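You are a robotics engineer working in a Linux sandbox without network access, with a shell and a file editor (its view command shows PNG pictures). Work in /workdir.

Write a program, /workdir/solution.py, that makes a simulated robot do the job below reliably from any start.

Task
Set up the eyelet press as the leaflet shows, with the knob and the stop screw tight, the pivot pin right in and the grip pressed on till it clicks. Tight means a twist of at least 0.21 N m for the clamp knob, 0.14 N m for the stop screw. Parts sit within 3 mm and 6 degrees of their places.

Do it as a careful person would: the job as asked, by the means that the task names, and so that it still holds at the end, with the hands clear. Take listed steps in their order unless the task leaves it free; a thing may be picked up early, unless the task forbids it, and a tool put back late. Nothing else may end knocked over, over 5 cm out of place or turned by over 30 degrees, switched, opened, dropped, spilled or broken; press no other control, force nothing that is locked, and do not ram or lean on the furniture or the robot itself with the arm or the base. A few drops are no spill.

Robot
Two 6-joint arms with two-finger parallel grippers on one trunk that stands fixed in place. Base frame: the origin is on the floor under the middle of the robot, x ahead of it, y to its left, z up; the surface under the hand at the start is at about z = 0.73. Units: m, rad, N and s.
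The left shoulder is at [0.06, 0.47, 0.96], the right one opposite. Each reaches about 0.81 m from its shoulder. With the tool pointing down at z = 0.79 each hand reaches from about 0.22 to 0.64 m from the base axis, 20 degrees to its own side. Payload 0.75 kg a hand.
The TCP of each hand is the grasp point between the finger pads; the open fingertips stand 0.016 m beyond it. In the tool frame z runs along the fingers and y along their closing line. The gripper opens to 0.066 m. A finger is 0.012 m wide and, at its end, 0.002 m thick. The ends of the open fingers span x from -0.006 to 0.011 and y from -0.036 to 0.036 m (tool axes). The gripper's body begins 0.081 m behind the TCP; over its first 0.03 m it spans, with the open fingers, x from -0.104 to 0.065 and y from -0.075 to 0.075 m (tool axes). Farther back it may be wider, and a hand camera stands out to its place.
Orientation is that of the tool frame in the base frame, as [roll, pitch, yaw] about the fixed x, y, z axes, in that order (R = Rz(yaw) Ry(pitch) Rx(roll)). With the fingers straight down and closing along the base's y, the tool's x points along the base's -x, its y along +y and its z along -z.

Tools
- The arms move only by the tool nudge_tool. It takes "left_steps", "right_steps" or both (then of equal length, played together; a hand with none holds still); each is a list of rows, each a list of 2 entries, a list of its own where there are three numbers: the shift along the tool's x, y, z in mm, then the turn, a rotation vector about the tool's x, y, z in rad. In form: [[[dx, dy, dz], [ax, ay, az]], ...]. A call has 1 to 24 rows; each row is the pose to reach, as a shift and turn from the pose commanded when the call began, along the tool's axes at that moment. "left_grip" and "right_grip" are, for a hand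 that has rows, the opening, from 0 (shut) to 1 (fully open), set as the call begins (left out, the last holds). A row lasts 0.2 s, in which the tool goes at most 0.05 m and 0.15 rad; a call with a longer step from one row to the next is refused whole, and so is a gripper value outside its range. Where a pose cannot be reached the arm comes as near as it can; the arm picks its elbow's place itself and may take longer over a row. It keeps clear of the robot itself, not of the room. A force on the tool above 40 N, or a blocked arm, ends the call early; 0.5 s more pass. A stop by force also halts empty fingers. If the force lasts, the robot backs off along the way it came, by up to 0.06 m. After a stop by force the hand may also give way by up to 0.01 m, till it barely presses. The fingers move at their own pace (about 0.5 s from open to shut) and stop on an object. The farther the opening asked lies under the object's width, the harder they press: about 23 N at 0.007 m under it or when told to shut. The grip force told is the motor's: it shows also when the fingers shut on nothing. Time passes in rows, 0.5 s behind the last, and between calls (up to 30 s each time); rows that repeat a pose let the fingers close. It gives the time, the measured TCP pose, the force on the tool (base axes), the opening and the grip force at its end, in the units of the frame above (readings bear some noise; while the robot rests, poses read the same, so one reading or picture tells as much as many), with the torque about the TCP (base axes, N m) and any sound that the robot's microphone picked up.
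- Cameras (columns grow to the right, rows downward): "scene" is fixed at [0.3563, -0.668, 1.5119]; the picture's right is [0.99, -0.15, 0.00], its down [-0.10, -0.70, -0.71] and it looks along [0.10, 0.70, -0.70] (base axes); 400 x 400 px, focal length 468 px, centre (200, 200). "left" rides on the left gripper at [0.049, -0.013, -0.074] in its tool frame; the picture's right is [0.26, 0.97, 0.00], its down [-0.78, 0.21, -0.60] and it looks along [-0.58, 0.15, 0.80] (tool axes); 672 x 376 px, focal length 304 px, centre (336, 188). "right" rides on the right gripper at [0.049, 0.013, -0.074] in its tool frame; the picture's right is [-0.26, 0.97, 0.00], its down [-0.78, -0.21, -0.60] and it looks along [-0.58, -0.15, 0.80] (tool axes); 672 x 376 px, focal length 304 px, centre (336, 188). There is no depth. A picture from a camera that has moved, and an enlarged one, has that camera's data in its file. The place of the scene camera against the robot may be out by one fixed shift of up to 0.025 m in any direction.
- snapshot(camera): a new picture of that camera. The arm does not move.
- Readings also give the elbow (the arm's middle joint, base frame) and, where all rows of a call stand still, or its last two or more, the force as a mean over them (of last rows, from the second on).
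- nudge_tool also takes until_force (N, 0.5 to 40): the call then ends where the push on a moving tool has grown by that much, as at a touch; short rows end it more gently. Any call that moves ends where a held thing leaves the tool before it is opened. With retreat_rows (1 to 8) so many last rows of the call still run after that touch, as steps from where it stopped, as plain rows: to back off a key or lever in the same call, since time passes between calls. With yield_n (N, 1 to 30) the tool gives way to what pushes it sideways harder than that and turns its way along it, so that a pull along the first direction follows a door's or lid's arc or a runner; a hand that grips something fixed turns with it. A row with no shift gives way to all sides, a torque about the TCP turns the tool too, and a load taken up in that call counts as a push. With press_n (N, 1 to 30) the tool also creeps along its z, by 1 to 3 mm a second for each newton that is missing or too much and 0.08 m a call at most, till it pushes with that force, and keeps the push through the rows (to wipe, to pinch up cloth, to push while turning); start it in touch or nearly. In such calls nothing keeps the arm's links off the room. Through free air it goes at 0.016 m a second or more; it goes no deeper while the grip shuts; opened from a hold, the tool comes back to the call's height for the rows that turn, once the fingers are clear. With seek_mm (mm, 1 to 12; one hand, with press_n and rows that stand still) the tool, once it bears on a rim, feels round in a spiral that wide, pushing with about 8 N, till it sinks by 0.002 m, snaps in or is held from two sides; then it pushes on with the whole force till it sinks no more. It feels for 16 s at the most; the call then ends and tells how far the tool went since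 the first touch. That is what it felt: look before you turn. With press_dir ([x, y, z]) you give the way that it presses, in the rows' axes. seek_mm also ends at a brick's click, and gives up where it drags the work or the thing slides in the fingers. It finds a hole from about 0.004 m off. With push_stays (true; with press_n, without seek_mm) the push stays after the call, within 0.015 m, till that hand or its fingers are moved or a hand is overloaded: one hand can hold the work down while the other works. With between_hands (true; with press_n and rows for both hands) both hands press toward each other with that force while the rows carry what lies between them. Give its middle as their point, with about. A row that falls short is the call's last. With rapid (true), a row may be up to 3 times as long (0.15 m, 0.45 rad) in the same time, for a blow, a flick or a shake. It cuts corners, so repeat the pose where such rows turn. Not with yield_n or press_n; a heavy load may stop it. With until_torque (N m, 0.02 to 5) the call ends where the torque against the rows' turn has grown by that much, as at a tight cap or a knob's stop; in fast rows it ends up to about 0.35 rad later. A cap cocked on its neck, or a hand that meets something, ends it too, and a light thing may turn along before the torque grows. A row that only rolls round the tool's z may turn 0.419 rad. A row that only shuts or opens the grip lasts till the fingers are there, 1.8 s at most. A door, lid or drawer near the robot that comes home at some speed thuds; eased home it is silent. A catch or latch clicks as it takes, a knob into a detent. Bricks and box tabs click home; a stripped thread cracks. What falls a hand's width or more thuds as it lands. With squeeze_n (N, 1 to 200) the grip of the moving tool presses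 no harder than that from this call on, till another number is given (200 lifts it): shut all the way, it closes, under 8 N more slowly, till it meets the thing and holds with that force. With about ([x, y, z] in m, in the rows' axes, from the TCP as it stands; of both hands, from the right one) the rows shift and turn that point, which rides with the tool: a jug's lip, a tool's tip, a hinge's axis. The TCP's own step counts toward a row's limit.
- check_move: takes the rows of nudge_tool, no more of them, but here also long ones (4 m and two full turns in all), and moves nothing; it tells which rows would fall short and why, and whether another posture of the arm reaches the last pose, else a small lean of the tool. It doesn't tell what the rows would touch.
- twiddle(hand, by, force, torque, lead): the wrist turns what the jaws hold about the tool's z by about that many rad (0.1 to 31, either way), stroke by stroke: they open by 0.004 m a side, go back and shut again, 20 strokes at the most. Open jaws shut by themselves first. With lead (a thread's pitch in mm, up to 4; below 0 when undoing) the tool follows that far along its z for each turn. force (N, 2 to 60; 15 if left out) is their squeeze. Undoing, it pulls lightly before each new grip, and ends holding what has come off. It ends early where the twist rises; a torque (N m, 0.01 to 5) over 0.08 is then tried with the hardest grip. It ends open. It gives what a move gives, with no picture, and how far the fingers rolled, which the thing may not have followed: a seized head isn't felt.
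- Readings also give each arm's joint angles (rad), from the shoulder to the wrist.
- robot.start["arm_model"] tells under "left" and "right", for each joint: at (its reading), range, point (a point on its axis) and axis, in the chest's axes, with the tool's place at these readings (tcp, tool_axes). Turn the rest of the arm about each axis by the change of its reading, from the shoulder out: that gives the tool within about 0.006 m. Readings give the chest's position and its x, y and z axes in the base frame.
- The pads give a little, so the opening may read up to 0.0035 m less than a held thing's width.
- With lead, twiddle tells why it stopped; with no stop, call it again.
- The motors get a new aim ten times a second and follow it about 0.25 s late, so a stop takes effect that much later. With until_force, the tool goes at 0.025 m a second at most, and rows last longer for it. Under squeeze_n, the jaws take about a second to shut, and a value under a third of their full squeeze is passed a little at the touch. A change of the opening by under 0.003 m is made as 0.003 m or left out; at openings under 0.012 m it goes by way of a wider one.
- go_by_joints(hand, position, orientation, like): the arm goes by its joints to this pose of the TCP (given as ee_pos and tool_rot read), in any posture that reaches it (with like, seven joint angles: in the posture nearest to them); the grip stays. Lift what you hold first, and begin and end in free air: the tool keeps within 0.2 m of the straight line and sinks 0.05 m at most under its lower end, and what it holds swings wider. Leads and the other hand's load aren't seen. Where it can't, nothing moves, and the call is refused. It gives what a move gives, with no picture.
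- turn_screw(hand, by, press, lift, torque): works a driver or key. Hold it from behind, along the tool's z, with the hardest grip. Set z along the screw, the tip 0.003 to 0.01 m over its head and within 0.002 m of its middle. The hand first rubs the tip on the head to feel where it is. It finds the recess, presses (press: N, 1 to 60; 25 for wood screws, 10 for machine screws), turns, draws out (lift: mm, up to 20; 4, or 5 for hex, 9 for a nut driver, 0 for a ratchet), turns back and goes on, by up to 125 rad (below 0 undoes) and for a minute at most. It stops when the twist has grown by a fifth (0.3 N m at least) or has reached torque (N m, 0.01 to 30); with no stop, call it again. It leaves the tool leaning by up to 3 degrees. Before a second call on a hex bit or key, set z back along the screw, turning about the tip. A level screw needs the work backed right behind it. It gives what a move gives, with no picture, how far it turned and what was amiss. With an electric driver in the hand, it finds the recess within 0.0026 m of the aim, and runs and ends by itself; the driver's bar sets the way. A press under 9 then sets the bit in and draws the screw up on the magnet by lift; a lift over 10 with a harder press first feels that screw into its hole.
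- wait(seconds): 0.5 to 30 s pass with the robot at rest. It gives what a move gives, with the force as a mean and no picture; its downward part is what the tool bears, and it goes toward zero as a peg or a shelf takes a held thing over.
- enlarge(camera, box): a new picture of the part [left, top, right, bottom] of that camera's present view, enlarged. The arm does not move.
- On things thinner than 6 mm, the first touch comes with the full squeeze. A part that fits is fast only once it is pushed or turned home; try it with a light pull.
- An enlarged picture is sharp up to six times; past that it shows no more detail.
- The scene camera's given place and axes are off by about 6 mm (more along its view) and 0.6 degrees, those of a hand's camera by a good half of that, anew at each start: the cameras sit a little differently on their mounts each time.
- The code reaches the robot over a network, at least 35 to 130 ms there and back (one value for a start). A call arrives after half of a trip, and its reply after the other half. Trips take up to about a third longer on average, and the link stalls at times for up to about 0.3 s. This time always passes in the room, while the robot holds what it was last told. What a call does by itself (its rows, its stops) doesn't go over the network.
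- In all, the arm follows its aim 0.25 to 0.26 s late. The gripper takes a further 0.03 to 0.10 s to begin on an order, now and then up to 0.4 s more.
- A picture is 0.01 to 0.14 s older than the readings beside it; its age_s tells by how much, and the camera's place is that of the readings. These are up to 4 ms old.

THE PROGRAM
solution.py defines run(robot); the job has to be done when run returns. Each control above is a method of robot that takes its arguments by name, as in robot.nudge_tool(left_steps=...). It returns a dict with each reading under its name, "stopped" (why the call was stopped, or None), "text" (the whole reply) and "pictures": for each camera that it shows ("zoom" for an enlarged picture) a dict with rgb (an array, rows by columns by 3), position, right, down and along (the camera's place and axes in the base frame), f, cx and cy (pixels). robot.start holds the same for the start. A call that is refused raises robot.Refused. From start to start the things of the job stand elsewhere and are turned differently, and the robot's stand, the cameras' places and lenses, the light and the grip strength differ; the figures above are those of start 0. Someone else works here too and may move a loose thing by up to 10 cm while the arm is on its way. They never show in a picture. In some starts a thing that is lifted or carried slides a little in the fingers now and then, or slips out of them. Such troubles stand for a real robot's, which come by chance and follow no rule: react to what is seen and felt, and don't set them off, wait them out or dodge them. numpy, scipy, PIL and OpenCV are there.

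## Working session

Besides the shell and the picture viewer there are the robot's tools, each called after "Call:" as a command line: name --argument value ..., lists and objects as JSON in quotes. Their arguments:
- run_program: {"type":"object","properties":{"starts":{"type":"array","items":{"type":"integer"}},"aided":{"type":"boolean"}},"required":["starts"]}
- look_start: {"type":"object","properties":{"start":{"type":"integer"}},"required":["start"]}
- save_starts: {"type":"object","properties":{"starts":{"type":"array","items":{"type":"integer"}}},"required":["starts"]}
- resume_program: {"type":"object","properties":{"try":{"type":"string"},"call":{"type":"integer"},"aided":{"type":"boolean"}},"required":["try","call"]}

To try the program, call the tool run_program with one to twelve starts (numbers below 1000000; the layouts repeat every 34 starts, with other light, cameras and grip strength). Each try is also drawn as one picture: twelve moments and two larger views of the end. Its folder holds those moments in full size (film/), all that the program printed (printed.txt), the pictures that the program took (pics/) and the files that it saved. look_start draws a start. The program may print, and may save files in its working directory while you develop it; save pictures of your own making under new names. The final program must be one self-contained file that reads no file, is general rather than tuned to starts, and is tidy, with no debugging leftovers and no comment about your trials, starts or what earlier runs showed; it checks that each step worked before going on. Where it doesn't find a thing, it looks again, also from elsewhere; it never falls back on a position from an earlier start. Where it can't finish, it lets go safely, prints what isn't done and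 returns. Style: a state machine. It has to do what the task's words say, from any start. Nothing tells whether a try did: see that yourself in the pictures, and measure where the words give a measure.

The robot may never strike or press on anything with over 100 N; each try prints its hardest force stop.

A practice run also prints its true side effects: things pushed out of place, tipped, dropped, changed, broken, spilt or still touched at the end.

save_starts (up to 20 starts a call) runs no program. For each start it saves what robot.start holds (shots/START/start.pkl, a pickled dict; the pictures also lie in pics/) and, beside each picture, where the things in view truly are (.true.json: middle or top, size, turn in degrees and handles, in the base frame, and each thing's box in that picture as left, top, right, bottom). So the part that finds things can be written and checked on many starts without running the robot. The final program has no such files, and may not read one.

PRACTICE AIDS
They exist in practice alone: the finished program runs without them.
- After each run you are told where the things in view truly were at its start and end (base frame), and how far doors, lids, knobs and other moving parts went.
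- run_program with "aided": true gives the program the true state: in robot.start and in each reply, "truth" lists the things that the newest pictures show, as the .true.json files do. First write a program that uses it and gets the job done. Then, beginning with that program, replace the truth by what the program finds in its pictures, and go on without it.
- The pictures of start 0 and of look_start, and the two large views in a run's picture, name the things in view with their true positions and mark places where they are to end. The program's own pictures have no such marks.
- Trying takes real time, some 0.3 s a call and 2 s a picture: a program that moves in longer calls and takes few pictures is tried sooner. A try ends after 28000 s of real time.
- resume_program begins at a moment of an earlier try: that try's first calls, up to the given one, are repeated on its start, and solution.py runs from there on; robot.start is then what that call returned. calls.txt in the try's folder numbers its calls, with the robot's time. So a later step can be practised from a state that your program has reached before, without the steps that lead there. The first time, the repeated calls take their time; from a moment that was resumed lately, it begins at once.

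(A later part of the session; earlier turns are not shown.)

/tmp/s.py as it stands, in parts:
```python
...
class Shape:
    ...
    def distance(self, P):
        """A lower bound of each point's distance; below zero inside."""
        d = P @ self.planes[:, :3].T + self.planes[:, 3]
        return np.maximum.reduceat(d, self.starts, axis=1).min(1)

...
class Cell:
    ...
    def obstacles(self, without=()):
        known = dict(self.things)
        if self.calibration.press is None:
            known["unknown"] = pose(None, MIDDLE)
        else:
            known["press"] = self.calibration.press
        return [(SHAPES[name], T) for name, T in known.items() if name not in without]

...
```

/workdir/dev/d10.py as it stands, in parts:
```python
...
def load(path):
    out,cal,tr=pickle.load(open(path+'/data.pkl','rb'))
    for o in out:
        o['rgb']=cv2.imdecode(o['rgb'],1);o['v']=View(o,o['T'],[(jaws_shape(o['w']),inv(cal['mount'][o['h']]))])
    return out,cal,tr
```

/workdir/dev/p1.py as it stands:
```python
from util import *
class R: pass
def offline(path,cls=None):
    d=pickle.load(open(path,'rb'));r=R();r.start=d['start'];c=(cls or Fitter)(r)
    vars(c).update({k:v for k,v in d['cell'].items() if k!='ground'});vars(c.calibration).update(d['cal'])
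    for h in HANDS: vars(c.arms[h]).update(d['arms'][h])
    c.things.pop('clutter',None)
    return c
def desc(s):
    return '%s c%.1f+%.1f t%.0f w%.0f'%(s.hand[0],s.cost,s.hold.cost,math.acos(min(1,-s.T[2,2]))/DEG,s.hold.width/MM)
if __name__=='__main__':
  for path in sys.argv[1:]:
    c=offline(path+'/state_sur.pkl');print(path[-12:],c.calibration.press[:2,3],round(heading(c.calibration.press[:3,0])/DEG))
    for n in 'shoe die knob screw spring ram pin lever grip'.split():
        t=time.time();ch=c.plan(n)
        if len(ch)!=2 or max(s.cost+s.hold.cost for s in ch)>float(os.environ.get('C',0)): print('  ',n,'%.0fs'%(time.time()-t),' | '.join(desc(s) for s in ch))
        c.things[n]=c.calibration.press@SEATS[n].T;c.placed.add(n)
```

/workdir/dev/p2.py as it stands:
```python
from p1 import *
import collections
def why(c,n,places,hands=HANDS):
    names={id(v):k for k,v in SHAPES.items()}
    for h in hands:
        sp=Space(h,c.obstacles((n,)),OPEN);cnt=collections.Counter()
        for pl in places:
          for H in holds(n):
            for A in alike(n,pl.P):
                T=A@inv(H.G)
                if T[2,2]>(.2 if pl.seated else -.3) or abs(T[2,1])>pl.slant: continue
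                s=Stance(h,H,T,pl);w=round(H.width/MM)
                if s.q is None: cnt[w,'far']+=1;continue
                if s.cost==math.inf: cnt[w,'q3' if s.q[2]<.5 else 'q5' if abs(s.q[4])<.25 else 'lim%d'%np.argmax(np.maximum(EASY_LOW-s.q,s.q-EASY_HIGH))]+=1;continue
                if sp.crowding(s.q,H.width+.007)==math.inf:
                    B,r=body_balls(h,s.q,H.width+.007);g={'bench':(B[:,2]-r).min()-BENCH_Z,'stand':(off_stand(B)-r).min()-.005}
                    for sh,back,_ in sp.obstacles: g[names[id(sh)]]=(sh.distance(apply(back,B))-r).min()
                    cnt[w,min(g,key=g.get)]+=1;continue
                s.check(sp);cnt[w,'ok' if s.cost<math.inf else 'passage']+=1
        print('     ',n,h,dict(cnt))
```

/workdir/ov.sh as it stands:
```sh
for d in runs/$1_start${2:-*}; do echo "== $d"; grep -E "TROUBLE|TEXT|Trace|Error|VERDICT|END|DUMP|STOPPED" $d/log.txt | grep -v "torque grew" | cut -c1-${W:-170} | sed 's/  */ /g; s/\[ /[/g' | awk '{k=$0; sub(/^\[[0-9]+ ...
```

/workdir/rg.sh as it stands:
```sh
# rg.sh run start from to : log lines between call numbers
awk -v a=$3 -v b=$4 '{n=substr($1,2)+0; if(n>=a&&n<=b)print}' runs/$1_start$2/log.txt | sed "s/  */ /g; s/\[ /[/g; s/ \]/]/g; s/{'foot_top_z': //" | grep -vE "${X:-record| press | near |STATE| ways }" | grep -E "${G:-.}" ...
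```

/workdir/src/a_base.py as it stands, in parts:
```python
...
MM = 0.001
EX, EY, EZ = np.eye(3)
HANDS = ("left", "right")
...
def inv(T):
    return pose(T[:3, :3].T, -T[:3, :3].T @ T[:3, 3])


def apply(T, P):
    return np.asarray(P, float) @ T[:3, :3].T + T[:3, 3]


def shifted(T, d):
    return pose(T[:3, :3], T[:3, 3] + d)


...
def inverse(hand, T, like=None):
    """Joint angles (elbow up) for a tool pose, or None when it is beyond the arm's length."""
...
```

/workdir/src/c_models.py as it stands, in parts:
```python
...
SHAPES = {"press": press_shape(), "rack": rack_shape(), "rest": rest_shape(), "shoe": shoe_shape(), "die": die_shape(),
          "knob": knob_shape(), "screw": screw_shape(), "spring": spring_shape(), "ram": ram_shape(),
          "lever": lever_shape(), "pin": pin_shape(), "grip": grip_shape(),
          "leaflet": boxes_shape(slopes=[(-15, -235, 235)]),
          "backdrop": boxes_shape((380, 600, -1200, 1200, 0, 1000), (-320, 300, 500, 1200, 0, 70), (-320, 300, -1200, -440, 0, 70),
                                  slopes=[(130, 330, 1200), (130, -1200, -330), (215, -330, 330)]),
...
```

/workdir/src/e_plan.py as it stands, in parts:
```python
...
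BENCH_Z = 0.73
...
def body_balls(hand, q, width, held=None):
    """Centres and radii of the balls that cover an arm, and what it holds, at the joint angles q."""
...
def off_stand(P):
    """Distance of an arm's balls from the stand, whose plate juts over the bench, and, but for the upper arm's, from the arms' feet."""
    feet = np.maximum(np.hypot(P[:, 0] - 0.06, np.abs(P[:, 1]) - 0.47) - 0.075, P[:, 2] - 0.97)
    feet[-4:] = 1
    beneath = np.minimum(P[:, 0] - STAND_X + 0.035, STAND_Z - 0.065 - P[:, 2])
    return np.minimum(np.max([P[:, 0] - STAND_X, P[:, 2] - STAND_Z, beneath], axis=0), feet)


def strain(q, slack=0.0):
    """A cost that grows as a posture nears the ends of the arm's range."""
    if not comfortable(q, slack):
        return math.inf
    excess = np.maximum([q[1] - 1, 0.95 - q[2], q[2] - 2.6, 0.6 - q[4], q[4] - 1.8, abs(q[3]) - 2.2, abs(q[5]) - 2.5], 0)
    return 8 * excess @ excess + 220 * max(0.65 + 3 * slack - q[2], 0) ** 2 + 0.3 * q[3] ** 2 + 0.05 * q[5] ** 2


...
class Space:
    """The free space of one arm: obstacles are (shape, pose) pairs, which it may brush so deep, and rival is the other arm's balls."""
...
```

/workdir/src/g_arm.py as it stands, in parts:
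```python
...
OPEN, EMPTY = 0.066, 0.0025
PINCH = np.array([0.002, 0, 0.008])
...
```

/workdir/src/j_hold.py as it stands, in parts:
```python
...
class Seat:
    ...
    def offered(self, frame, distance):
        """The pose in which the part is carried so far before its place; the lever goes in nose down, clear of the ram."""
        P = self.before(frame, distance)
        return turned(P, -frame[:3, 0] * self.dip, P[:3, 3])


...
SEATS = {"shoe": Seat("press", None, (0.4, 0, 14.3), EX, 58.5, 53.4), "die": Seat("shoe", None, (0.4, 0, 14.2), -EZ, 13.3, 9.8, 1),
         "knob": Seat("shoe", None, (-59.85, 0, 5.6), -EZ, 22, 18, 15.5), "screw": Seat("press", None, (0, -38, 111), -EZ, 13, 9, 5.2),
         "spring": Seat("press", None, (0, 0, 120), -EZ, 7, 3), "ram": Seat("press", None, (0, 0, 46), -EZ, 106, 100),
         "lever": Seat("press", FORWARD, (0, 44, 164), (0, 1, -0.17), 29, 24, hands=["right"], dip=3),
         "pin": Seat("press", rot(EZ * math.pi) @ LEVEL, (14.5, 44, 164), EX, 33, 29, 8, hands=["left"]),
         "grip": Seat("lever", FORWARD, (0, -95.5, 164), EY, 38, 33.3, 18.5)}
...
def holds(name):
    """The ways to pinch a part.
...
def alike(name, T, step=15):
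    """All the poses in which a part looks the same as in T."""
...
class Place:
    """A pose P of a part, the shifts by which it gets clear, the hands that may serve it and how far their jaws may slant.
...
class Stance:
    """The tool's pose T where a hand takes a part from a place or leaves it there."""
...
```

```bash
cd /workdir/dev && cat > p11.py <<'E'
from p2 import *
c=offline(sys.argv[1]+'/state_end.pkl');n=sys.argv[2]
frame,seat=c.frame(n),SEATS[n]
out=frame[:3,:3]@seat.way*(seat.release-seat.entry)
pl=Place(seat.offered(frame, seat.release), [out] + [out + EZ * 0.02] * (n == "shoe"), seat.hands, slant=2, seated=True)
why(c,n,[pl])
names={id(v):k for k,v in SHAPES.items()}
for h in HANDS:
    sp=Space(h,c.obstacles((n,)),OPEN)
    for H in holds(n):
        for A in alike(n,pl.P):
            T=A@inv(H.G)
            s=Stance(h,H,T,pl)
            if s.q is None: continue
            rooms=[]
            for d in [np.zeros(3)]+pl.exits:
                q=inverse(h,shifted(T,d))
                if q is None: rooms.append(None);continue
                B,r=body_balls(h,q,H.width+.007);g={'bench':(B[:,2]-r).min()-BENCH_Z,'stand':(off_stand(B)-r).min()}
                for sh,back,_ in sp.obstacles: g[names[id(sh)]]=(sh.distance(apply(back,B))-r).min()
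                k=min(g,key=g.get);rooms.append((k,round(g[k]/MM,1),round(strain(q),1),np.round(q,2)))
            if rooms[0][1]>-1:
                print(h,'pinch',np.round(apply(inv(H.G),PINCH)/MM),'z',np.round(T[:3,2],2),'x',np.round(T[:3,0],2))
                for r in rooms: print('      ',r)
E
python p11.py ../runs/065_start22 shoe | cut -c1-140 | head -120
```

```text
      shoe left {(30, 'far'): 59, (30, 'lim1'): 12, (30, 'stand'): 25, (30, 'press'): 14, (30, 'q3'): 2, (30, 'passage'): 8}
      shoe right {(30, 'far'): 13, (30, 'stand'): 33, (30, 'q3'): 3, (30, 'lim1'): 7, (30, 'leaflet'): 6, (30, 'press'): 50, (30, 'passage')
left pinch [-51.   0.  12.] z [ 0.17 -0.   -0.98] x [-0.98  0.   -0.17]
       ('press', np.float64(3.1), np.float64(0.6), array([ 1.18,  1.12,  0.71, -0.17,  1.25,  1.23]))
       ('stand', np.float64(-2.1), np.float64(0.1), array([ 1.28,  1.01,  0.93, -0.18,  1.16,  1.35]))
       ('press', np.float64(6.2), np.float64(0.1), array([ 1.28,  0.98,  0.92, -0.18,  1.2 ,  1.34]))
left pinch [-52.   0.  13.] z [ 0.34 -0.   -0.94] x [-0.94  0.   -0.34]
       ('press', np.float64(3.5), np.float64(0.2), array([ 1.24,  1.06,  0.86, -0.36,  1.13,  1.38]))
       ('stand', np.float64(-15.9), np.float64(0.2), array([ 1.34,  0.99,  1.01, -0.38,  1.1 ,  1.51]))
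       ('stand', np.float64(-3.6), np.float64(0.2), array([ 1.34,  0.95,  1.01, -0.38,  1.13,  1.49]))
left pinch [-52.   0.  13.] z [ 0.5  -0.   -0.87] x [-0.87  0.   -0.5 ]
       ('press', np.float64(3.6), np.float64(0.2), array([ 1.3 ,  1.04,  0.95, -0.58,  1.07,  1.56]))
       ('stand', np.float64(-27.4), np.float64(0.2), array([ 1.4 ,  0.99,  1.06, -0.59,  1.08,  1.68]))
       ('stand', np.float64(-18.1), np.float64(0.2), array([ 1.4 ,  0.95,  1.06, -0.58,  1.11,  1.66]))
left pinch [-53.   0.  13.] z [ 0.64 -0.   -0.77] x [-0.77  0.   -0.64]
       ('press', np.float64(3.7), np.float64(0.4), array([ 1.35,  1.05,  1.01, -0.8 ,  1.07,  1.74]))
       ('stand', np.float64(-36.0), np.float64(0.4), array([ 1.45,  1.01,  1.09, -0.8 ,  1.1 ,  1.85]))
       ('stand', np.float64(-34.5), np.float64(0.4), array([ 1.45,  0.97,  1.09, -0.79,  1.13,  1.82]))
left pinch [-61.   0.  12.] z [ 0.17 -0.   -0.98] x [-0.98  0.   -0.17]
       ('press', np.float64(3.1), np.float64(0.4), array([ 1.2 ,  1.09,  0.76, -0.17,  1.23,  1.25]))
       ('stand', np.float64(-11.5), np.float64(0.1), array([ 1.29,  1.  ,  0.95, -0.18,  1.15,  1.36]))
       ('stand', np.float64(8.5), np.float64(0.1), array([ 1.29,  0.96,  0.95, -0.18,  1.19,  1.36]))
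left pinch [-62.   0.  13.] z [ 0.34 -0.   -0.94] x [-0.94  0.   -0.34]
       ('press', np.float64(3.5), np.float64(0.2), array([ 1.26,  1.04,  0.89, -0.37,  1.12,  1.4 ]))
       ('stand', np.float64(-23.6), np.float64(0.2), array([ 1.36,  0.98,  1.03, -0.39,  1.09,  1.53]))
       ('stand', np.float64(-3.6), np.float64(0.2), array([ 1.36,  0.94,  1.02, -0.38,  1.13,  1.51]))
left pinch [-62.   0.  13.] z [ 0.5  -0.   -0.87] x [-0.87  0.   -0.5 ]
       ('press', np.float64(3.6), np.float64(0.2), array([ 1.31,  1.03,  0.97, -0.58,  1.07,  1.58]))
       ('stand', np.float64(-37.4), np.float64(0.3), array([ 1.42,  0.98,  1.07, -0.59,  1.08,  1.7 ]))
       ('stand', np.float64(-18.1), np.float64(0.2), array([ 1.42,  0.94,  1.08, -0.58,  1.11,  1.68]))
left pinch [-63.   0.  13.] z [ 0.64 -0.   -0.77] x [-0.77  0.   -0.64]
       ('press', np.float64(3.7), np.float64(0.4), array([ 1.37,  1.04,  1.02, -0.8 ,  1.07,  1.76]))
       ('stand', np.float64(-38.5), np.float64(0.4), array([ 1.47,  1.01,  1.09, -0.79,  1.11,  1.86]))
       ('stand', np.float64(-34.5), np.float64(0.4), array([ 1.47,  0.97,  1.1 , -0.78,  1.13,  1.84]))
left pinch [-37.   0.  13.] z [ 0.34 -0.   -0.94] x [-0.94  0.   -0.34]
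       ('press', np.float64(-0.9), np.float64(0.4), array([ 1.21,  1.09,  0.8 , -0.36,  1.15,  1.34]))
       ('stand', np.float64(-0.9), np.float64(0.2), array([ 1.31,  1.  ,  0.98, -0.38,  1.1 ,  1.47]))
       ('stand', np.float64(-0.9), np.float64(0.1), array([ 1.31,  0.97,  0.98, -0.37,  1.14,  1.46]))
left pinch [-37.   0.  13.] z [ 0.5  -0.   -0.87] x [-0.87  0.   -0.5 ]
       ('press', np.float64(0.1), np.float64(0.3), array([ 1.27,  1.06,  0.91, -0.57,  1.08,  1.52]))
       ('stand', np.float64(-12.4), np.float64(0.2), array([ 1.37,  1.  ,  1.04, -0.59,  1.07,  1.65]))
       ('stand', np.float64(-12.4), np.float64(0.2), array([ 1.37,  0.96,  1.04, -0.58,  1.1 ,  1.63]))
left pinch [-38.   0.  13.] z [ 0.64 -0.   -0.77] x [-0.77  0.   -0.64]
       ('press', np.float64(0.1), np.float64(0.4), array([ 1.32,  1.06,  0.98, -0.79,  1.06,  1.71]))
       ('stand', np.float64(-21.0), np.float64(0.4), array([ 1.43,  1.02,  1.07, -0.8 ,  1.09,  1.82]))
       ('stand', np.float64(-21.0), np.float64(0.3), array([ 1.43,  0.98,  1.08, -0.79,  1.11,  1.8 ]))
right pinch [-51.   0.  12.] z [ 0.17 -0.   -0.98] x [-0.98  0.   -0.17]
       ('press', np.float64(3.1), np.float64(0.1), array([ 1.06,  0.66,  1.63, -0.22,  0.77,  1.21]))
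       ('stand', np.float64(-2.0), np.float64(0.1), array([ 1.18,  0.6 ,  1.76, -0.24,  0.73,  1.36]))
       ('press', np.float64(6.2), np.float64(0.1), array([ 1.18,  0.56,  1.75, -0.23,  0.78,  1.34]))
right pinch [-52.   0.  13.] z [ 0.34 -0.   -0.94] x [-0.94  0.   -0.34]
       ('press', np.float64(3.5), np.float64(0.2), array([ 1.13,  0.64,  1.71, -0.5 ,  0.7 ,  1.51]))
       ('stand', np.float64(-15.9), np.float64(0.2), array([ 1.26,  0.59,  1.81, -0.53,  0.7 ,  1.67]))
       ('stand', np.float64(-3.6), np.float64(0.2), array([ 1.26,  0.55,  1.81, -0.5 ,  0.74,  1.63]))
right pinch [-52.   0.  13.] z [ 0.5  -0.   -0.87] x [-0.87  0.   -0.5 ]
       ('press', np.float64(3.6), np.float64(0.4), array([ 1.2 ,  0.65,  1.77, -0.82,  0.7 ,  1.84]))
       ('stand', np.float64(-27.3), np.float64(0.4), array([ 1.34,  0.61,  1.85, -0.82,  0.73,  1.98]))
       ('stand', np.float64(-18.1), np.float64(0.4), array([ 1.34,  0.56,  1.85, -0.78,  0.76,  1.93]))
right pinch [-53.   0.  13.] z [ 0.64 -0.   -0.77] x [-0.77  0.   -0.64]
       ('press', np.float64(3.7), np.float64(0.6), array([ 1.27,  0.68,  1.81, -1.1 ,  0.76,  2.14]))
       ('stand', np.float64(-36.0), np.float64(0.6), array([ 1.41,  0.65,  1.87, -1.05,  0.82,  2.24]))
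       ('stand', np.float64(-34.5), np.float64(0.5), array([ 1.41,  0.6 ,  1.88, -1.02,  0.84,  2.19]))
right pinch [-61.   0.  12.] z [ 0.17 -0.   -0.98] x [-0.98  0.   -0.17]
       ('press', np.float64(3.1), np.float64(0.1), array([ 1.08,  0.65,  1.66, -0.22,  0.77,  1.24]))
       ('stand', np.float64(-11.5), np.float64(0.1), array([ 1.2 ,  0.59,  1.77, -0.25,  0.73,  1.38]))
       ('stand', np.float64(8.5), np.float64(0.1), array([ 1.2 ,  0.55,  1.77, -0.23,  0.77,  1.37]))
right pinch [-62.   0.  13.] z [ 0.34 -0.   -0.94] x [-0.94  0.   -0.34]
       ('press', np.float64(3.5), np.float64(0.2), array([ 1.15,  0.63,  1.73, -0.51,  0.7 ,  1.54]))
       ('stand', np.float64(-23.6), np.float64(0.2), array([ 1.28,  0.59,  1.83, -0.53,  0.7 ,  1.69]))
       ('stand', np.float64(-3.6), np.float64(0.2), array([ 1.28,  0.54,  1.83, -0.51,  0.74,  1.66]))
right pinch [-62.   0.  13.] z [ 0.5  -0.   -0.87] x [-0.87  0.   -0.5 ]
       ('press', np.float64(3.6), np.float64(0.4), array([ 1.23,  0.64,  1.79, -0.82,  0.7 ,  1.87]))
       ('stand', np.float64(-37.3), np.float64(0.4), array([ 1.36,  0.61,  1.86, -0.82,  0.74,  2.  ]))
       ('stand', np.float64(-18.1), np.float64(0.4), array([ 1.36,  0.56,  1.86, -0.78,  0.77,  1.95]))
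right pinch [-63.   0.  13.] z [ 0.64 -0.   -0.77] x [-0.77  0.   -0.64]
       ('press', np.float64(3.7), np.float64(0.6), array([ 1.3 ,  0.67,  1.82, -1.09,  0.77,  2.16]))
       ('stand', np.float64(-38.5), np.float64(0.6), array([ 1.44,  0.65,  1.88, -1.04,  0.83,  2.25]))
       ('stand', np.float64(-34.5), np.float64(0.5), array([ 1.44,  0.6 ,  1.88, -1.01,  0.85,  2.2 ]))
right pinch [-37.   0.  13.] z [ 0.34 -0.   -0.94] x [-0.94  0.   -0.34]
       ('press', np.float64(-0.9), np.float64(0.2), array([ 1.1 ,  0.66,  1.68, -0.49,  0.7 ,  1.47]))
       ('stand', np.float64(-0.9), np.float64(0.2), array([ 1.23,  0.6 ,  1.79, -0.53,  0.7 ,  1.63]))
       ('stand', np.float64(-0.9), np.float64(0.2), array([ 1.23,  0.56,  1.79, -0.5 ,  0.74,  1.59]))
right pinch [-37.   0.  13.] z [ 0.5  -0.   -0.87] x [-0.87  0.   -0.5 ]
       ('press', np.float64(0.1), np.float64(0.4), array([ 1.17,  0.66,  1.75, -0.81,  0.69,  1.8 ]))
       ('stand', np.float64(-12.3), np.float64(0.4), array([ 1.3 ,  0.62,  1.83, -0.82,  0.72,  1.95]))
       ('stand', np.float64(-12.3), np.float64(0.4), array([ 1.3 ,  0.57,  1.84, -0.78,  0.75,  1.89]))
right pinch [-38.   0.  13.] z [ 0.64 -0.   -0.77] x [-0.77  0.   -0.64]
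       ('press', np.float64(0.1), np.float64(0.6), array([ 1.24,  0.69,  1.79, -1.1 ,  0.75,  2.12]))
       ('stand', np.float64(-21.0), np.float64(0.6), array([ 1.38,  0.66,  1.86, -1.07,  0.8 ,  2.22]))
       ('stand', np.float64(-21.0), np.float64(0.6), array([ 1.38,  0.6 ,  1.87, -1.03,  0.83,  2.16]))
```

```bash
cd /workdir; ls dev | tr '\n' ' '; python - <<'E'
import json,glob
import numpy as np
rows=[]
for f in sorted(glob.glob('/workdir/shots/*/pics/*scene.true.json'),key=lambda f:int(f.split('/')[3])):
    d=json.load(open(f)); 
    t=d if isinstance(d,list) else d.get('things',d)
    for o in t:
        if 'press' in o['name'] and 'lever' not in o['name'] and 'ram' not in o['name'] and 'leaf' not in o['name']:
            rows.append((f.split('/')[3],o))
print(len(rows)); print(rows[0])
E
```

```text
att.py ba.py bias.py c1.py camposes.pkl d10.py d7.py drops.py ed.py f1.py f10.py f2.py f3.py f4.py f5.py f6.py f7.py f8.py f9.py head.txt hooks.py ins.py ins2.py ins3.py jolt.py k0.py k1.py k2.py k3.py k4.py lay.py mont.py mounts.pkl mv.py mv2.py mv3.py old p1.py p10.py p11.py p12.py p13.py p14.py p15.py p16.py p17.py p18.py p19.py p2.py p20.py p21.py p22.py p23.py p24.py p25.py p3.py p4.py p5.py p6.py p7.py p8.py p9.py pressfits.pkl pressviews.pkl strip.py t1.py t10.py t11.py t12.py t13.py t14.py t2.py t3.py t4.py t5.py t6.py t7.py t8.py t9.py tri.py util.py v10.py v11.py v12.py v13.py v14.py v15.py v16.py v5.py v6.py v7.py v8.py v9.py verd.py x8.py 0Traceback (most recent call last):
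  File "<stdin>", line 10, in <module>
IndexError: list index out of range
```

```bash
cd /workdir && ls shots | tr '\n' ' '; ls shots/0 shots/0/pics; cat dev/lay.py; cat shots/0/pics/*scene*.true.json | head -50
```

```text
0 1 10 11 12 13 14 15 16 17 18 19 2 3 34 35 36 37 38 39 4 40 41 42 43 44 45 46 47 48 49 5 50 51 52 53 6 7 8 9 shots/0:
pics
start.pkl

shots/0/pics:
000_left.json
000_left.png
000_left.true.json
000_right.json
000_right.png
000_right.true.json
000_scene.json
000_scene.png
000_scene.true.json
import json,pickle,numpy as np
T={}
for i in range(20):
    d={}
    for c in ('scene','left','right'):
        for t in json.load(open(f'shots/{i}/pics/000_{c}.true.json'))['things']:
            d[t['name']]=t
    T[i]=d
names=sorted({n for d in T.values() for n in d})
for n in names:
    print(n, {tuple(d[n]['size']) for d in T.values() if n in d})
    if n in('press lever','pivot pin','lever grip','press ram'): continue
    print('  '+' | '.join(f"{i}:{d[n]['centre'][0]*1000:.0f},{d[n]['centre'][1]*1000:.0f},{d[n]['centre'][2]*1000:.0f} y{d[n]['yaw']:.0f} t{d[n]['tilt']}" for i,d in T.items() if n in d))
for i in range(20):
    s=pickle.load(open(f'shots/{i}/start.pkl','rb'))
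    p=s['pictures']
    print(i,s['chest position'],s['arm_model']['left']['point'][1],p['scene']['position'],p['scene']['f'],p['left']['f'],p['right']['f'],T[i].get('lever rest',{}).get('foot_top_z'))
{"time_s": 0.0, "things": [{"name": "die shoe", "centre": [0.449, 0.027, 0.735], "size": [0.03, 0.106, 0.01], "yaw": 37.0, "tilt": 0, "foot_top_z": [0.73, 0.74], "box": [171, 210, 213, 244]}, {"name": "eyelet die", "centre": [0.529, 0.167, 0.742], "size": [0.022, 0.022, 0.024], "yaw": 111.0, "tilt": 0, "foot_top_z": [0.73, 0.753], "box": [211, 173, 220, 183]}, {"name": "return spring", "centre": [0.346, 0.043, 0.743], "size": [0.021, 0.022, 0.026], "yaw": 83.0, "tilt": 0, "foot_top_z": [0.73, 0.756], "box": [138, 216, 149, 231]}, {"name": "press ram", "centre": [0.462, 0.241, 0.797], "size": [0.026, 0.026, 0.11], "yaw": -72.0, "tilt": 0, "foot_top_z": [0.742, 0.852], "box": [178, 130, 187, 154]}, {"name": "press lever", "centre": [0.574, -0.23, 0.762], "size": [0.016, 0.012, 0.183], "yaw": -171.0, "tilt": 90, "foot_top_z": [0.754, 0.77], "box": [235, 283, 326, 341]}, {"name": "pivot pin", "centre": [0.483, -0.241, 0.755], "size": [0.018, 0.018, 0.047], "yaw": -46.0, "tilt": 90, "foot_top_z": [0.746, 0.764], "box": [219, 316, 239, 338]}, {"name": "clamp knob", "centre": [0.541, 0.322, 0.744], "size": [0.028, 0.028, 0.039], "yaw": 20.0, "tilt": 90, "foot_top_z": [0.73, 0.758], "box": [201, 135, 217, 146]}, {"name": "stop screw", "centre": [0.427, 0.302, 0.741], "size": [0.022, 0.022, 0.033], "yaw": 154.0, "tilt": 90, "foot_top_z": [0.73, 0.752], "box": [162, 145, 175, 154]}, {"name": "lever grip", "centre": [0.558, -0.314, 0.759], "size": [0.022, 0.022, 0.064], "yaw": -46.0, "tilt": 89, "foot_top_z": [0.748, 0.771], "box": [264, 340, 302, 371]}, {"name": "tooling rack", "centre":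 [0.411, 0.196, 0.752], "size": [0.108, 0.19, 0.044], "yaw": -72.0, "tilt": 0, "foot_top_z": [0.73, 0.774], "box": [126, 149, 211, 205]}, {"name": "lever rest", "centre": [0.549, -0.261, 0.742], "size": [0.21, 0.13, 0.025], "yaw": -46.0, "tilt": 0, "foot_top_z": [0.73, 0.755], "box": [200, 282, 338, 400]}]}
```

```bash
cd /workdir; W=150 bash ov.sh 065 23; cat dev/hooks.py | head -120
```

```text
== runs/065_start23
[125] DUMP sur real 178 robot 110
[164] STOPPED nudge_tool stopped in row 6 (left hand): the force on the tool passed its limit at 40 N (the readings are from after the stop); the comm
[166] TROUBLE the left arm was stopped: the force on the tool passed its limit at 40 N (the readings are from after the stop) 
[647] TROUBLE the pin has missed the lever's eye 
[656] STOPPED nudge_tool stopped in row 6 (right hand): the force on the tool passed its limit at 40 N (the readings are from after the stop); the com
[658] TROUBLE the right arm was stopped: the force on the tool passed its limit at 40 N (the readings are from after the stop) 
[665] STOPPED nudge_tool stopped in row 9 (right hand): the force on the tool passed its limit at 40 N (the readings are from after the stop); the com
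[667] TROUBLE the right arm was stopped: the force on the tool passed its limit at 40 N (the readings are from after the stop) 
[674] STOPPED nudge_tool stopped in row 11 (right hand): the force on the tool passed its limit at 40 N (the readings are from after the stop); the co
[676] TROUBLE the right arm was stopped: the force on the tool passed its limit at 40 N (the readings are from after the stop) 
[683] STOPPED nudge_tool stopped in row 11 (right hand): the force on the tool passed its limit at 40 N (the readings are from after the stop); the co
[685] TROUBLE the right arm was stopped: the force on the tool passed its limit at 40 N (the readings are from after the stop) 
[692] STOPPED nudge_tool stopped in row 12 (right hand): the force on the tool passed its limit at 40 N (the readings are from after the stop); the co
[694] TROUBLE the right arm was stopped: the force on the tool passed its limit at 40 N (the readings are from after the stop) 
[701] STOPPED nudge_tool stopped in row 10 (right hand): the force on the tool passed its limit at 40 N (the readings are from after the stop); the co
[703] TROUBLE the right arm was stopped: the force on the tool passed its limit at 40 N (the readings are from after the stop) 
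[710] STOPPED nudge_tool stopped in row 11 (right hand): the force on the tool passed its limit at 40 N (the readings are from after the stop); the co
[712] TROUBLE the right arm was stopped: the force on the tool passed its limit at 40 N (the readings are from after the stop) 
[719] STOPPED nudge_tool stopped in row 10 (right hand): the force on the tool passed its limit at 40 N (the readings are from after the stop); the co
[721] TROUBLE the right arm was stopped: the force on the tool passed its limit at 40 N (the readings are from after the stop) 
[728] STOPPED nudge_tool stopped in row 10 (right hand): the force on the tool passed its limit at 40 N (the readings are from after the stop); the co
[730] TROUBLE the right arm was stopped: the force on the tool passed its limit at 40 N (the readings are from after the stop) 
[737] STOPPED nudge_tool stopped in row 10 (right hand): the force on the tool passed its limit at 40 N (the readings are from after the stop); the co
[739] TROUBLE the right arm was stopped: the force on the tool passed its limit at 40 N (the readings are from after the stop) 
[746] STOPPED nudge_tool stopped in row 12 (right hand): the force on the tool passed its limit at 40 N (the readings are from after the stop); the co
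[748] TROUBLE the right arm was stopped: the force on the tool passed its limit at 40 N (the readings are from after the stop) 
[755] STOPPED nudge_tool stopped in row 11 (right hand): the force on the tool passed its limit at 40 N (the readings are from after the stop); the co
[757] TROUBLE the right arm was stopped: the force on the tool passed its limit at 40 N (the readings are from after the stop) 
[764] STOPPED nudge_tool stopped in row 12 (right hand): the force on the tool passed its limit at 40 N (the readings are from after the stop); the co
[766] TROUBLE the right arm was stopped: the force on the tool passed its limit at 40 N (the readings are from after the stop) 
[773] STOPPED nudge_tool stopped in row 10 (right hand): the force on the tool passed its limit at 40 N (the readings are from after the stop); the co
[775] TROUBLE the right arm was stopped: the force on the tool passed its limit at 40 N (the readings are from after the stop) 
[782] STOPPED nudge_tool stopped in row 12 (right hand): the force on the tool passed its limit at 40 N (the readings are from after the stop); the co
[784] TROUBLE the right arm was stopped: the force on the tool passed its limit at 40 N (the readings are from after the stop) 
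[790] STOPPED nudge_tool stopped in row 10 (right hand): the force on the tool passed its limit at 40 N (the readings are from after the stop); the co
[799] VERDICT shoe [-4 6 -1] die [-4 6 -1] knob [-4 6 -1] screw [-3 6 0] spring [-4 7 -1] ram [-4 7 -1] lever [-127 -156 -133] pin [-6 7 -1] g
[799] END t 2187.4 {'shoe': 0.25, 'die': 1.5, 'knob': 0.25, 'screw': 0.25, 'spring': 0.25, 'ram': 0.25, 'lever': 15.5, 'pin': 1}
[799] DUMP end real 1585 robot 1387

# ---- dev hooks
import os,time,pickle,traceback
np.set_printoptions(precision=2,suppress=True,linewidth=170)
class DEV: calls=0;t0=time.time();n=0;log=open('log.txt','w',buffering=1);truth={};simt=0;rt=0
def note(*a):
    print('[%d]'%DEV.calls,*[('%.3g'%v if abs(v)<100 else '%.1f'%v) if isinstance(v,(float,np.floating)) else v for v in a],file=DEV.log)
def show(tag,view,items=(),others=(),on=True):
    if not on: return
    im=(255*(view.rgb/255.)**(1/1.5)).astype(np.uint8)
    cols=[(255,255,0),(0,255,0),(255,0,255),(0,255,255),(255,0,0),(255,255,255)]
    for k,(shape,T) in enumerate(items):
        for u,v in np.rint(view.project(apply(T,shape.P[view.samples(shape,T,others,3000)]))[0]).astype(int): im[v,u]=cols[k%6]
    os.makedirs('dbg',exist_ok=True);DEV.n+=1;cv2.imwrite('dbg/%04d_%03d_%s.jpg'%(DEV.calls,DEV.n,tag),im[...,::-1],[1,92])
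class Spy:
    def __init__(s,r): s.__dict__['r']=r
    def __getattr__(s,k):
        a=getattr(s.r,k)
        if k in('start','Refused'): return a
        def f(**kw):
            DEV.calls+=1;t=time.time();r=a(**kw);DEV.rt+=time.time()-t
            for t in r.get('truth') or []:
                o=DEV.truth.get(t['name']);c=getattr(DEV,'cell',None);n=NT.get(t['name'])
                if o and c and n and c.calibration.press is not None and not c.holder(n) and not o.get('held') and (norm(np.subtract(o['centre'],t['centre']))>.0015 or abs(o['tilt']-t['tilt'])>2):
                    note('MOVED',n,'by',np.subtract(t['centre'],o['centre'])@c.calibration.press[:3,:3]/MM,'tilt',o['tilt'],t['tilt'],'since',o['at'])
                DEV.truth[t['name']]=dict(t,at=DEV.calls,held=bool(c and n and c.holder(n)))
            if r.get('stopped'): note('STOPPED',k,r['stopped'])
            if k not in('snapshot','enlarge'):
                ex=[l for l in r['text'].split('\n') if not l.startswith(('time_s','left_','right_','chest','left joints','right joints','stops so far','stopped in'))]
                if ex: note('TEXT',ex)
            return r
        return f
def dump(cell,tag,extra=None):
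    r=cell.robot;cell.robot=None
    for a in cell.arms.values(): a.robot=None
    d=dict(cell={k:v for k,v in vars(cell).items() if k not in('arms','calibration','robot','stances','stance','pickups','booked')},cal=vars(cell.calibration),arms={h:{k:v for k,v in vars(a).items() if k not in('robot','calibration','reply','held','arms')} for h,a in cell.arms.items()},extra=extra if not isinstance(extra,Stance) else dict(vars(extra),hold=vars(extra.hold)),calls=DEV.calls,start=r.start)
    pickle.dump(d,open('state_%s.pkl'%tag,'wb'));note('DUMP',tag,'real',round(time.time()-DEV.t0),'robot',round(DEV.rt))
    cell.robot=r
    for a in cell.arms.values(): a.robot=r
def restore(robot,cls,path):
    d=pickle.load(open(path,'rb'));robot.r.start=d['start'];cell=cls(robot)
    vars(cell).update(d['cell']);vars(cell.calibration).update(d['cal'])
    for h in HANDS: vars(cell.arms[h]).update(d['arms'][h],held=cell.held)
    DEV.calls=d['calls'];return cell,d['extra']
TN={'die':'eyelet die','knob':'clamp knob','screw':'stop screw','spring':'return spring','ram':'press ram','pin':'pivot pin','grip':'lever grip','lever':'press lever','shoe':'die shoe','rack':'tooling rack','rest':'lever rest'}
NT={v:k for k,v in TN.items()}
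def start_no(): return int(os.getcwd().split('start')[1].split('_')[0])
def tr(c,n):
    t=DEV.truth.get(TN[n])
    if t: note('TRUE',n,apply(inv(c.calibration.press),t['centre'])/MM,'yaw',t['yaw'],'tilt',t['tilt'],'')
def ft(c,h,tag=''):
    r=c.arms[h].reply;R=c.calibration.press[:3,:3];a=c.arms[h]
    note('FT',tag,h,'F',np.array(r[h+'_ft_force'])@R,'M',np.array(r[h+'_torque'])@R,'pinch',apply(inv(c.calibration.press)@a.tool(),PINCH)/MM,'dq',np.round((a.q-a.aim)/MM),'w',a.width/MM)
def where(c,h):
    n,G=c.held[h];X=inv(c.calibration.press)@c.arms[h].tool()@G
    note('HELD',n,'at',X[:3,3]/MM,'z',X[:3,2]/DEG,'x',X[:3,0]/DEG if n in('shoe','lever') else '')
DEV.moves=[]
def _follow(s,path,pace=0.035,free=True,push=(0,0,0),_f=Arm.follow,**o):
    q0,c0,lag,n0=s.q,s.command,s.lag.copy(),DEV.calls
    r=_f(s,path,pace,free,push,**o)
    DEV.moves.append(dict(n0=n0,n=DEV.calls,hand=s.hand,free=free,pace=pace,push=push,q0=q0,c0=c0,q=s.q,c=s.command,aim=s.aim,way=s.way,lag=lag,held=s.held.get(s.hand),stopped=r,raw=s.reply[s.hand+'_joint angles'],F=s.reply[s.hand+'_ft_force'],M=s.reply[s.hand+'_torque'],t=s.reply['time_s']))
    return r
Arm.follow=_follow
def setup(robot,run,call):
    robot=Spy(robot);now=robot.start
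    c,_=restore(robot,Job,'/workdir/runs/%s/state_end.pkl'%run);DEV.cell=c;DEV.calls=call
    M=[m for m in pickle.load(open('/workdir/runs/%s/moves.pkl'%run,'rb')) if m['n']<=call]
    c.held.clear();c.way_out={};c.steadying=None
    for h,a in c.arms.items():
        a.read(now);m=[m for m in M if m['hand']==h][-1]
        a.command,a.aim,a.way,a.lag=m['c'],m['aim'],m['way'],m['lag']
        if m['held']: c.held[h]=m['held']
        a.opening=a.told=0 if m['held'] else OPEN
    return c
```

```bash
cd /workdir && cat src/g_arm.py
```

```text
# -------------------------------------------------------------------- arms

OPEN, EMPTY = 0.066, 0.0025
PINCH = np.array([0.002, 0, 0.008])
PARKED = np.array([-0.5, -0.5, 2.0, 0.0, 1.6, 0.0])
# A joint rests off its command by: a constant, a share of its load, its friction, and friction that grows with the load.
LAG = np.array([[0, 0, 4, 0], [4, 2.6, 11, 1.4], [0, 2.2, 4, 1.8], [0, 8, 4.5, 3], [0, 6, 6, 2], [0, 0, 5, 0]]) * MM
LAG_SPREAD = np.array([[1, 0, 1, 0], [3, 0.7, 3, 0.4], [4, 1.5, 3, 0.8], [1, 3, 1, 2], [1, 4, 1, 2], [1, 1, 1, 1]]) * MM
STIFFNESS = np.array([90, 135, 200, 40, 80, 14])
LAG_NOISE = np.array([1.3, 1.7, 2.2, 3.5, 3.0, 3.5]) * MM
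MASSES = {"shoe": 0.2, "ram": 0.15, "lever": 0.2}


class Trouble(Exception):
    """A step did not go as planned."""


def joint_load(hand, q, held):
    """Torque about each joint of the arm's weight and that of the part it holds, if any."""
    P, axes, T = joint_frames(hand, q)
    lumps = [(2, 0.8, 0.3 * P[1] + 0.7 * P[2]), (3, 0.75, (P[2] + P[4]) / 2), (5, 0.12, P[4] + 0.045 * T[:3, 2]),
             (6, 0.7, apply(T, (-0.012, 0, -0.11)))]
    if held:
        lumps.append((6, MASSES.get(held[0], 0.03), middle(held[0], T @ held[1])))
    torque = np.zeros(6)
    for last, mass, centre in lumps:
        torque[:last] += 9.81 * mass * np.cross(centre - P[:last], axes[:last])[:, 2]
    return torque


def skid_way(hand, q, point, way):
    """The direction in which a point of the tool strays when it is held up on its way; shorter where it hardly strays."""
    moves = twists(*joint_frames(hand, q)[:2], point)[:3]
    give = moves / STIFFNESS @ moves.T @ way
    stray = way - give / (give @ way)
    return stray / max(norm(stray), 0.15)


class Arm:
    """One arm. It is told true joint angles and leads its soft joints by as much as they lag."""

    def __init__(self, robot, hand, calibration, held, arms):
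        self.robot, self.hand, self.calibration, self.held, self.arms = robot, hand, calibration, held, arms
        self.lag, self.doubt = LAG.copy(), np.array([np.diag(s ** 2) for s in LAG_SPREAD])
        self.way, self.command, self.opening, self.told, self.heard = np.zeros(6), None, OPEN, OPEN, ""
        self.read(robot.start)
        self.aim, self.stated_mount, self.looks, self.drift, self.knocks = self.q, CAMERA[hand], 0, np.zeros(3), 0

    def read(self, reply):
        self.reply, self.width = reply, round(float(reply[self.hand + "_grip_width"]), 4)
        R = Rotation.from_euler("xyz", reply[self.hand + "_tool_rot"]).as_matrix()
        self.q, self.stated = np.delete(reply[self.hand + "_joint angles"], 2), pose(R, reply[self.hand + "_ee_pos"])
        self.read_pose(self.stated)
        self.heard += " ".join(line for line in reply.get("text", "").splitlines() if line.startswith("heard"))

    def clicked(self):
        return "snap" in self.heard or "click" in self.heard

    def read_pose(self, T):
        q = inverse(self.hand, T, self.q)
        if q is not None and np.abs(q - self.q).max() < 0.2:
            self.q = q

    def read_camera(self, picture):
        """Takes a later reading of the arm from the camera's pose that is stated with a picture."""
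        axes = np.c_[picture["right"], picture["down"], picture["along"]]
        camera, self.looks = pose(Rotation.from_matrix(axes).as_matrix(), picture["position"]), self.looks + 1
        self.stated_mount = blend(self.stated_mount, inv(self.stated) @ camera, 1 / self.looks)
        self.read_pose(camera @ inv(self.stated_mount))

    def angles(self):
        return self.calibration.true_angles(self.hand, self.q)

    def tool(self):
        return forward(self.hand, self.angles())

    def camera(self):
        return self.tool() @ self.calibration.mount[self.hand]

    def lag_terms(self, q, way):
        load = joint_load(self.hand, q, self.held.get(self.hand))
        return np.c_[np.ones(6), load, -way, -way * np.abs(load)]

    def at_ease(self):
        """The command under which the arm stays where it is and presses on nothing."""
        return self.q - (self.lag_terms(self.q, np.zeros(6)) * self.lag).sum(1)

    def reset(self):
        """Sets the motors' command outright, as it is not known at first or after either arm was stopped."""
        self.command = self.at_ease()
        T = forward(self.hand, self.command)
        try:
            self.read(self.robot.go_by_joints(hand=self.hand, position=T[:3, 3].tolist(), like=np.insert(self.command, 2, 0).tolist(),
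                                              orientation=Rotation.from_matrix(T[:3, :3]).as_euler("xyz").tolist()))
        except self.robot.Refused:
            self.command = self.q
        self.aim, self.way = self.q, np.zeros(6)

    def relax(self):
        self.send([self.at_ease()])
        self.aim, self.way = self.q, np.zeros(6)

    def send(self, commands, **options):
        """Plays motor commands as rows, once the fingers have moved; tells why they were cut short, if they were."""
        poses, last = [self.command] * int(self.opening != self.told), self.command
        self.told = self.opening
        for command in commands:
            d, w = gap(forward(self.hand, last), forward(self.hand, command))
            n = int(max(norm(d) / 0.045, norm(w) / 0.135)) + 1
            poses += list(np.linspace(last, command, n + 1)[1:])
            last = command
        for first in range(0, len(poses), 24):
            back, batch = inv(forward(self.hand, self.command)), poses[first:first + 24]
            steps = [back @ forward(self.hand, q) for q in batch]
            rows = [[(T[:3, 3] / MM).tolist(), rotvec(T[:3, :3]).tolist()] for T in steps]
            self.read(self.robot.nudge_tool(**{self.hand + "_steps": rows, self.hand + "_grip": self.opening / OPEN}, **options))
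            self.command = batch[-1]
            reason = self.reply["stopped"] or "out of reach" in self.reply["text"] and "a pose was out of reach"
            if reason:
                self.knocks += "force" in reason
                self.arms[OTHER[self.hand]].reset()
                self.reset()
                return reason
        return None

    def follow(self, path, pace=0.035, free=True, push=(0, 0, 0), **options):
        """Goes through true postures, so far a row; a free move, one that touches nothing, teaches the lag."""
        start = self.q if free else self.aim
        commands, last = [], start
        for posture in path:
            posture = self.calibration.motor_angles(self.hand, posture)
            n = int(norm((posture - last) * LEVERS) / pace) + 1
            for q in np.linspace(last, posture, n + 1)[1:]:
                way = np.clip(self.way + (posture - last) / n / LAG_NOISE, -1, 1)
                if np.abs(way - self.way)[:3].max() > 1 and norm(posture - last) / n > 0.006:
                    here = q - (posture - last) / n
                    commands.append(here - (self.lag_terms(here, 0.8 * way) * self.lag).sum(1))
                self.way = way
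                commands.append(q - (self.lag_terms(q, way) * self.lag).sum(1))
            last = posture
        points, axes, T = joint_frames(self.hand, last)
        commands = list(commands + np.dot(push, twists(points, axes, apply(T, PINCH))[:3]) / STIFFNESS)
        end, self.aim = commands.pop(), last
        before = commands[-1] if commands else self.command
        reason = self.send(commands + [before + (end - before) * s for s in (0.6, 0.88, 1, 1)], **options)
        if free and not reason and norm(gap(forward(self.hand, self.q), T)[0]) > 0.022:
            reason = "it ended far from its aim"
            self.reset()
        if free and reason:
            raise Trouble("the " + self.hand + " arm was stopped: " + reason.split("): ")[-1].split(";")[0])
        if free:
            self.learn(norm(last - start))
        return reason

    def learn(self, travel):
        terms = self.lag_terms(self.q, self.way)
        for j in range(6):
            self.doubt[j, 0, 0] += (LAG_SPREAD[j, 0] * (0.35 + min(travel, 1))) ** 2
            gain = self.doubt[j] @ terms[j] / (terms[j] @ self.doubt[j] @ terms[j] + LAG_NOISE[j] ** 2)
            self.lag[j] += gain * np.clip(self.q[j] - self.aim[j], -0.015, 0.015)
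            self.doubt[j] -= np.outer(gain, terms[j] @ self.doubt[j])
        self.lag = np.clip(self.lag, LAG - 5 * LAG_SPREAD, LAG + 5 * LAG_SPREAD)

    def postures(self, poses, start=None):
        """True joint angles along straight lines through the poses."""
        q = self.calibration.true_angles(self.hand, self.aim) if start is None else start
        path, last = [], forward(self.hand, q)
        for T in poses:
            d, w = gap(last, T)
            n = int(max(norm(d) / 0.015, norm(w) / 0.1)) + 1
            for i in range(1, n + 1):
                ahead = inverse(self.hand, blend(last, T, i / n), q)
                if ahead is None or np.abs(ahead - q).max() > 0.9 or not comfortable(ahead, -0.08):
                    raise Trouble("the " + self.hand + " arm cannot follow a line")
                path.append(q := ahead)
            last = T
        return path

    def line(self, *poses, pace=0.008, free=True, **options):
        return self.follow(self.postures(poses, self.angles() if free else None), pace, free, **options)

    def settle(self, T, point=(0, 0, 0.008), limit=0.0006, tries=5):
        """Repeats a move until a point of the tool is within limit (one, or one for each base axis) of its place."""
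        for _ in range(tries):
            if norm((apply(T, point) - apply(self.tool(), point)) / limit) < 1 and norm(gap(T, self.tool())[1]) < DEG:
                return
            self.line(T)

    def grip(self, opening, squeeze=200):
        self.opening = min(opening, OPEN)
        self.send([self.command], squeeze_n=squeeze)
```

```bash
cd /workdir && W=170 bash rg.sh 065 23 150 168; echo; W=170 bash rg.sh 065 23 610 668; grep -m2 STOPPED runs/065_start23/log.txt | cut -c100-600
```

```text
[150] step 6.48 0 6.39 [-0. -0.06 0.12]
[151] step -2 0 -0.182 [0. -0.23 0.09]
[152] step 0 3 -0.123 [0. -0.01 0.12]
[159] seated shoe 0.844 580 0.879 5 [0.15 -0.32 -0.16] [0.01 -0.01 0.] 0.746
[159] TRUE shoe [-37.05 5.39 18.56] yaw -76 tilt 0 
[159] PLAN die l c3.1+2.0 t55 | l c3.4+2.0 t55
[164] STOPPED nudge_tool stopped in row 6 (left hand): the force on the tool passed its limit at 40 N (the readings are from after the stop); the commanded pose is now th
[166] TROUBLE the left arm was stopped: the force on the tool passed its limit at 40 N (the readings are from after the stop) 

[612] gauge 0.525 222 [-0.79 0.94 -5.37] [0.55 0.55 0.54 0.52 0.52 0.52 0.52 0.49 0.43 0.43 0.4 0.38 0.38 0.36 0.36]
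[612] drift [0.65 0.08 1.27] off [-1.57 -0.44 -2.56]
[616] step 19.5 0 22 [1.23 0.62 3.67]
[617] step 12.3 0 19.9 [7.15 0.45 2.64]
[618] step 12.3 3 4.84 [-5.45 1.21 7.13]
[619] step 5.17 0 7.4 [2.28 0.98 5.74]
[620] step -2 0 0.0429 [3.12 1.2 7.06]
[621] inspect lever 0.592 122 [5.69 -8.78 1.61] [3.68 7.29 1.93] 11.9
[621] cradle [16.94 -1.59 -9.08]
[623] inspect lever 0.591 132 [3.41 0.75 1.8] [-0.86 3.19 0.22] 11.9
[623] cradle [-1.84 1.14 -2.55]
[625] inspect lever 0.56 156 [0.57 0.17 0.22] [-0.14 0.42 0.02] 11.9
[625] cradle [0.58 -0.22 1.49]
[625] PLAN pin l c0.5+0.0 t15
[629] inspect pin 0.768 264 [0.22 -0.16 -0.19] [-0. 0.06 0.34] 16.4
[631] inspect pin 0.721 258 [-0.1 0.03 0.16] [-0. -0.15 0.07] 16.4
[631] drift [0.1 0.11 0.14] off [-0. 0.75 0.19]
[632] step 24.5 0 27 [-0. -0.37 -0.03]
[633] step 18.3 0 23 [-0. -0.71 -0.54]
[634] step 18.3 4 18.1 [-0. -0.72 -0.02]
[635] step 12.2 0 17.7 [-0. -0.77 -0.52]
[636] step 12.2 4 12.5 [-0. -0.09 -0.23]
[637] step 6 0 12.1 [-0. -0.5 -0.43]
[638] step 6 4 5.92 [-0. -0.42 0.2]
[639] step 0 4 2.31 [-0. -0.64 -0.36]
[640] step 0 7 0.529 [-0. -0.66 -0.05]
[646] seated pin 0.749 354 0.804 5 [-2. -0.06 -0.03] [0.18 -0.74 -0.15] 0.529
[646] TRUE pin [-15.02 50.53 163.16] yaw -76 tilt 91 
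[647] inspect lever 0.527 160 [-0.36 0.45 0.16] [-0.45 -0.11 -0.1] 11.9
[647] TROUBLE the pin has missed the lever's eye 
[654] inspect lever 0.515 179 [1.77 -0. 0.41] [0.16 1.02 0.14] 11.9
[656] STOPPED nudge_tool stopped in row 6 (right hand): the force on the tool passed its limit at 40 N (the readings are from after the stop); the commanded pose is now t
[658] TROUBLE the right arm was stopped: the force on the tool passed its limit at 40 N (the readings are from after the stop) 
[663] inspect lever 0.513 177 [0.01 -0.14 -0.05] [0.19 -0.19 0.01] 11.9
[665] STOPPED nudge_tool stopped in row 9 (right hand): the force on the tool passed its limit at 40 N (the readings are from after the stop); the commanded pose is now t
[667] TROUBLE the right arm was stopped: the force on the tool passed its limit at 40 N (the readings are from after the stop) 
 N (the readings are from after the stop); the commanded pose is now the measured one
0 N (the readings are from after the stop); the commanded pose is now the measured one
```

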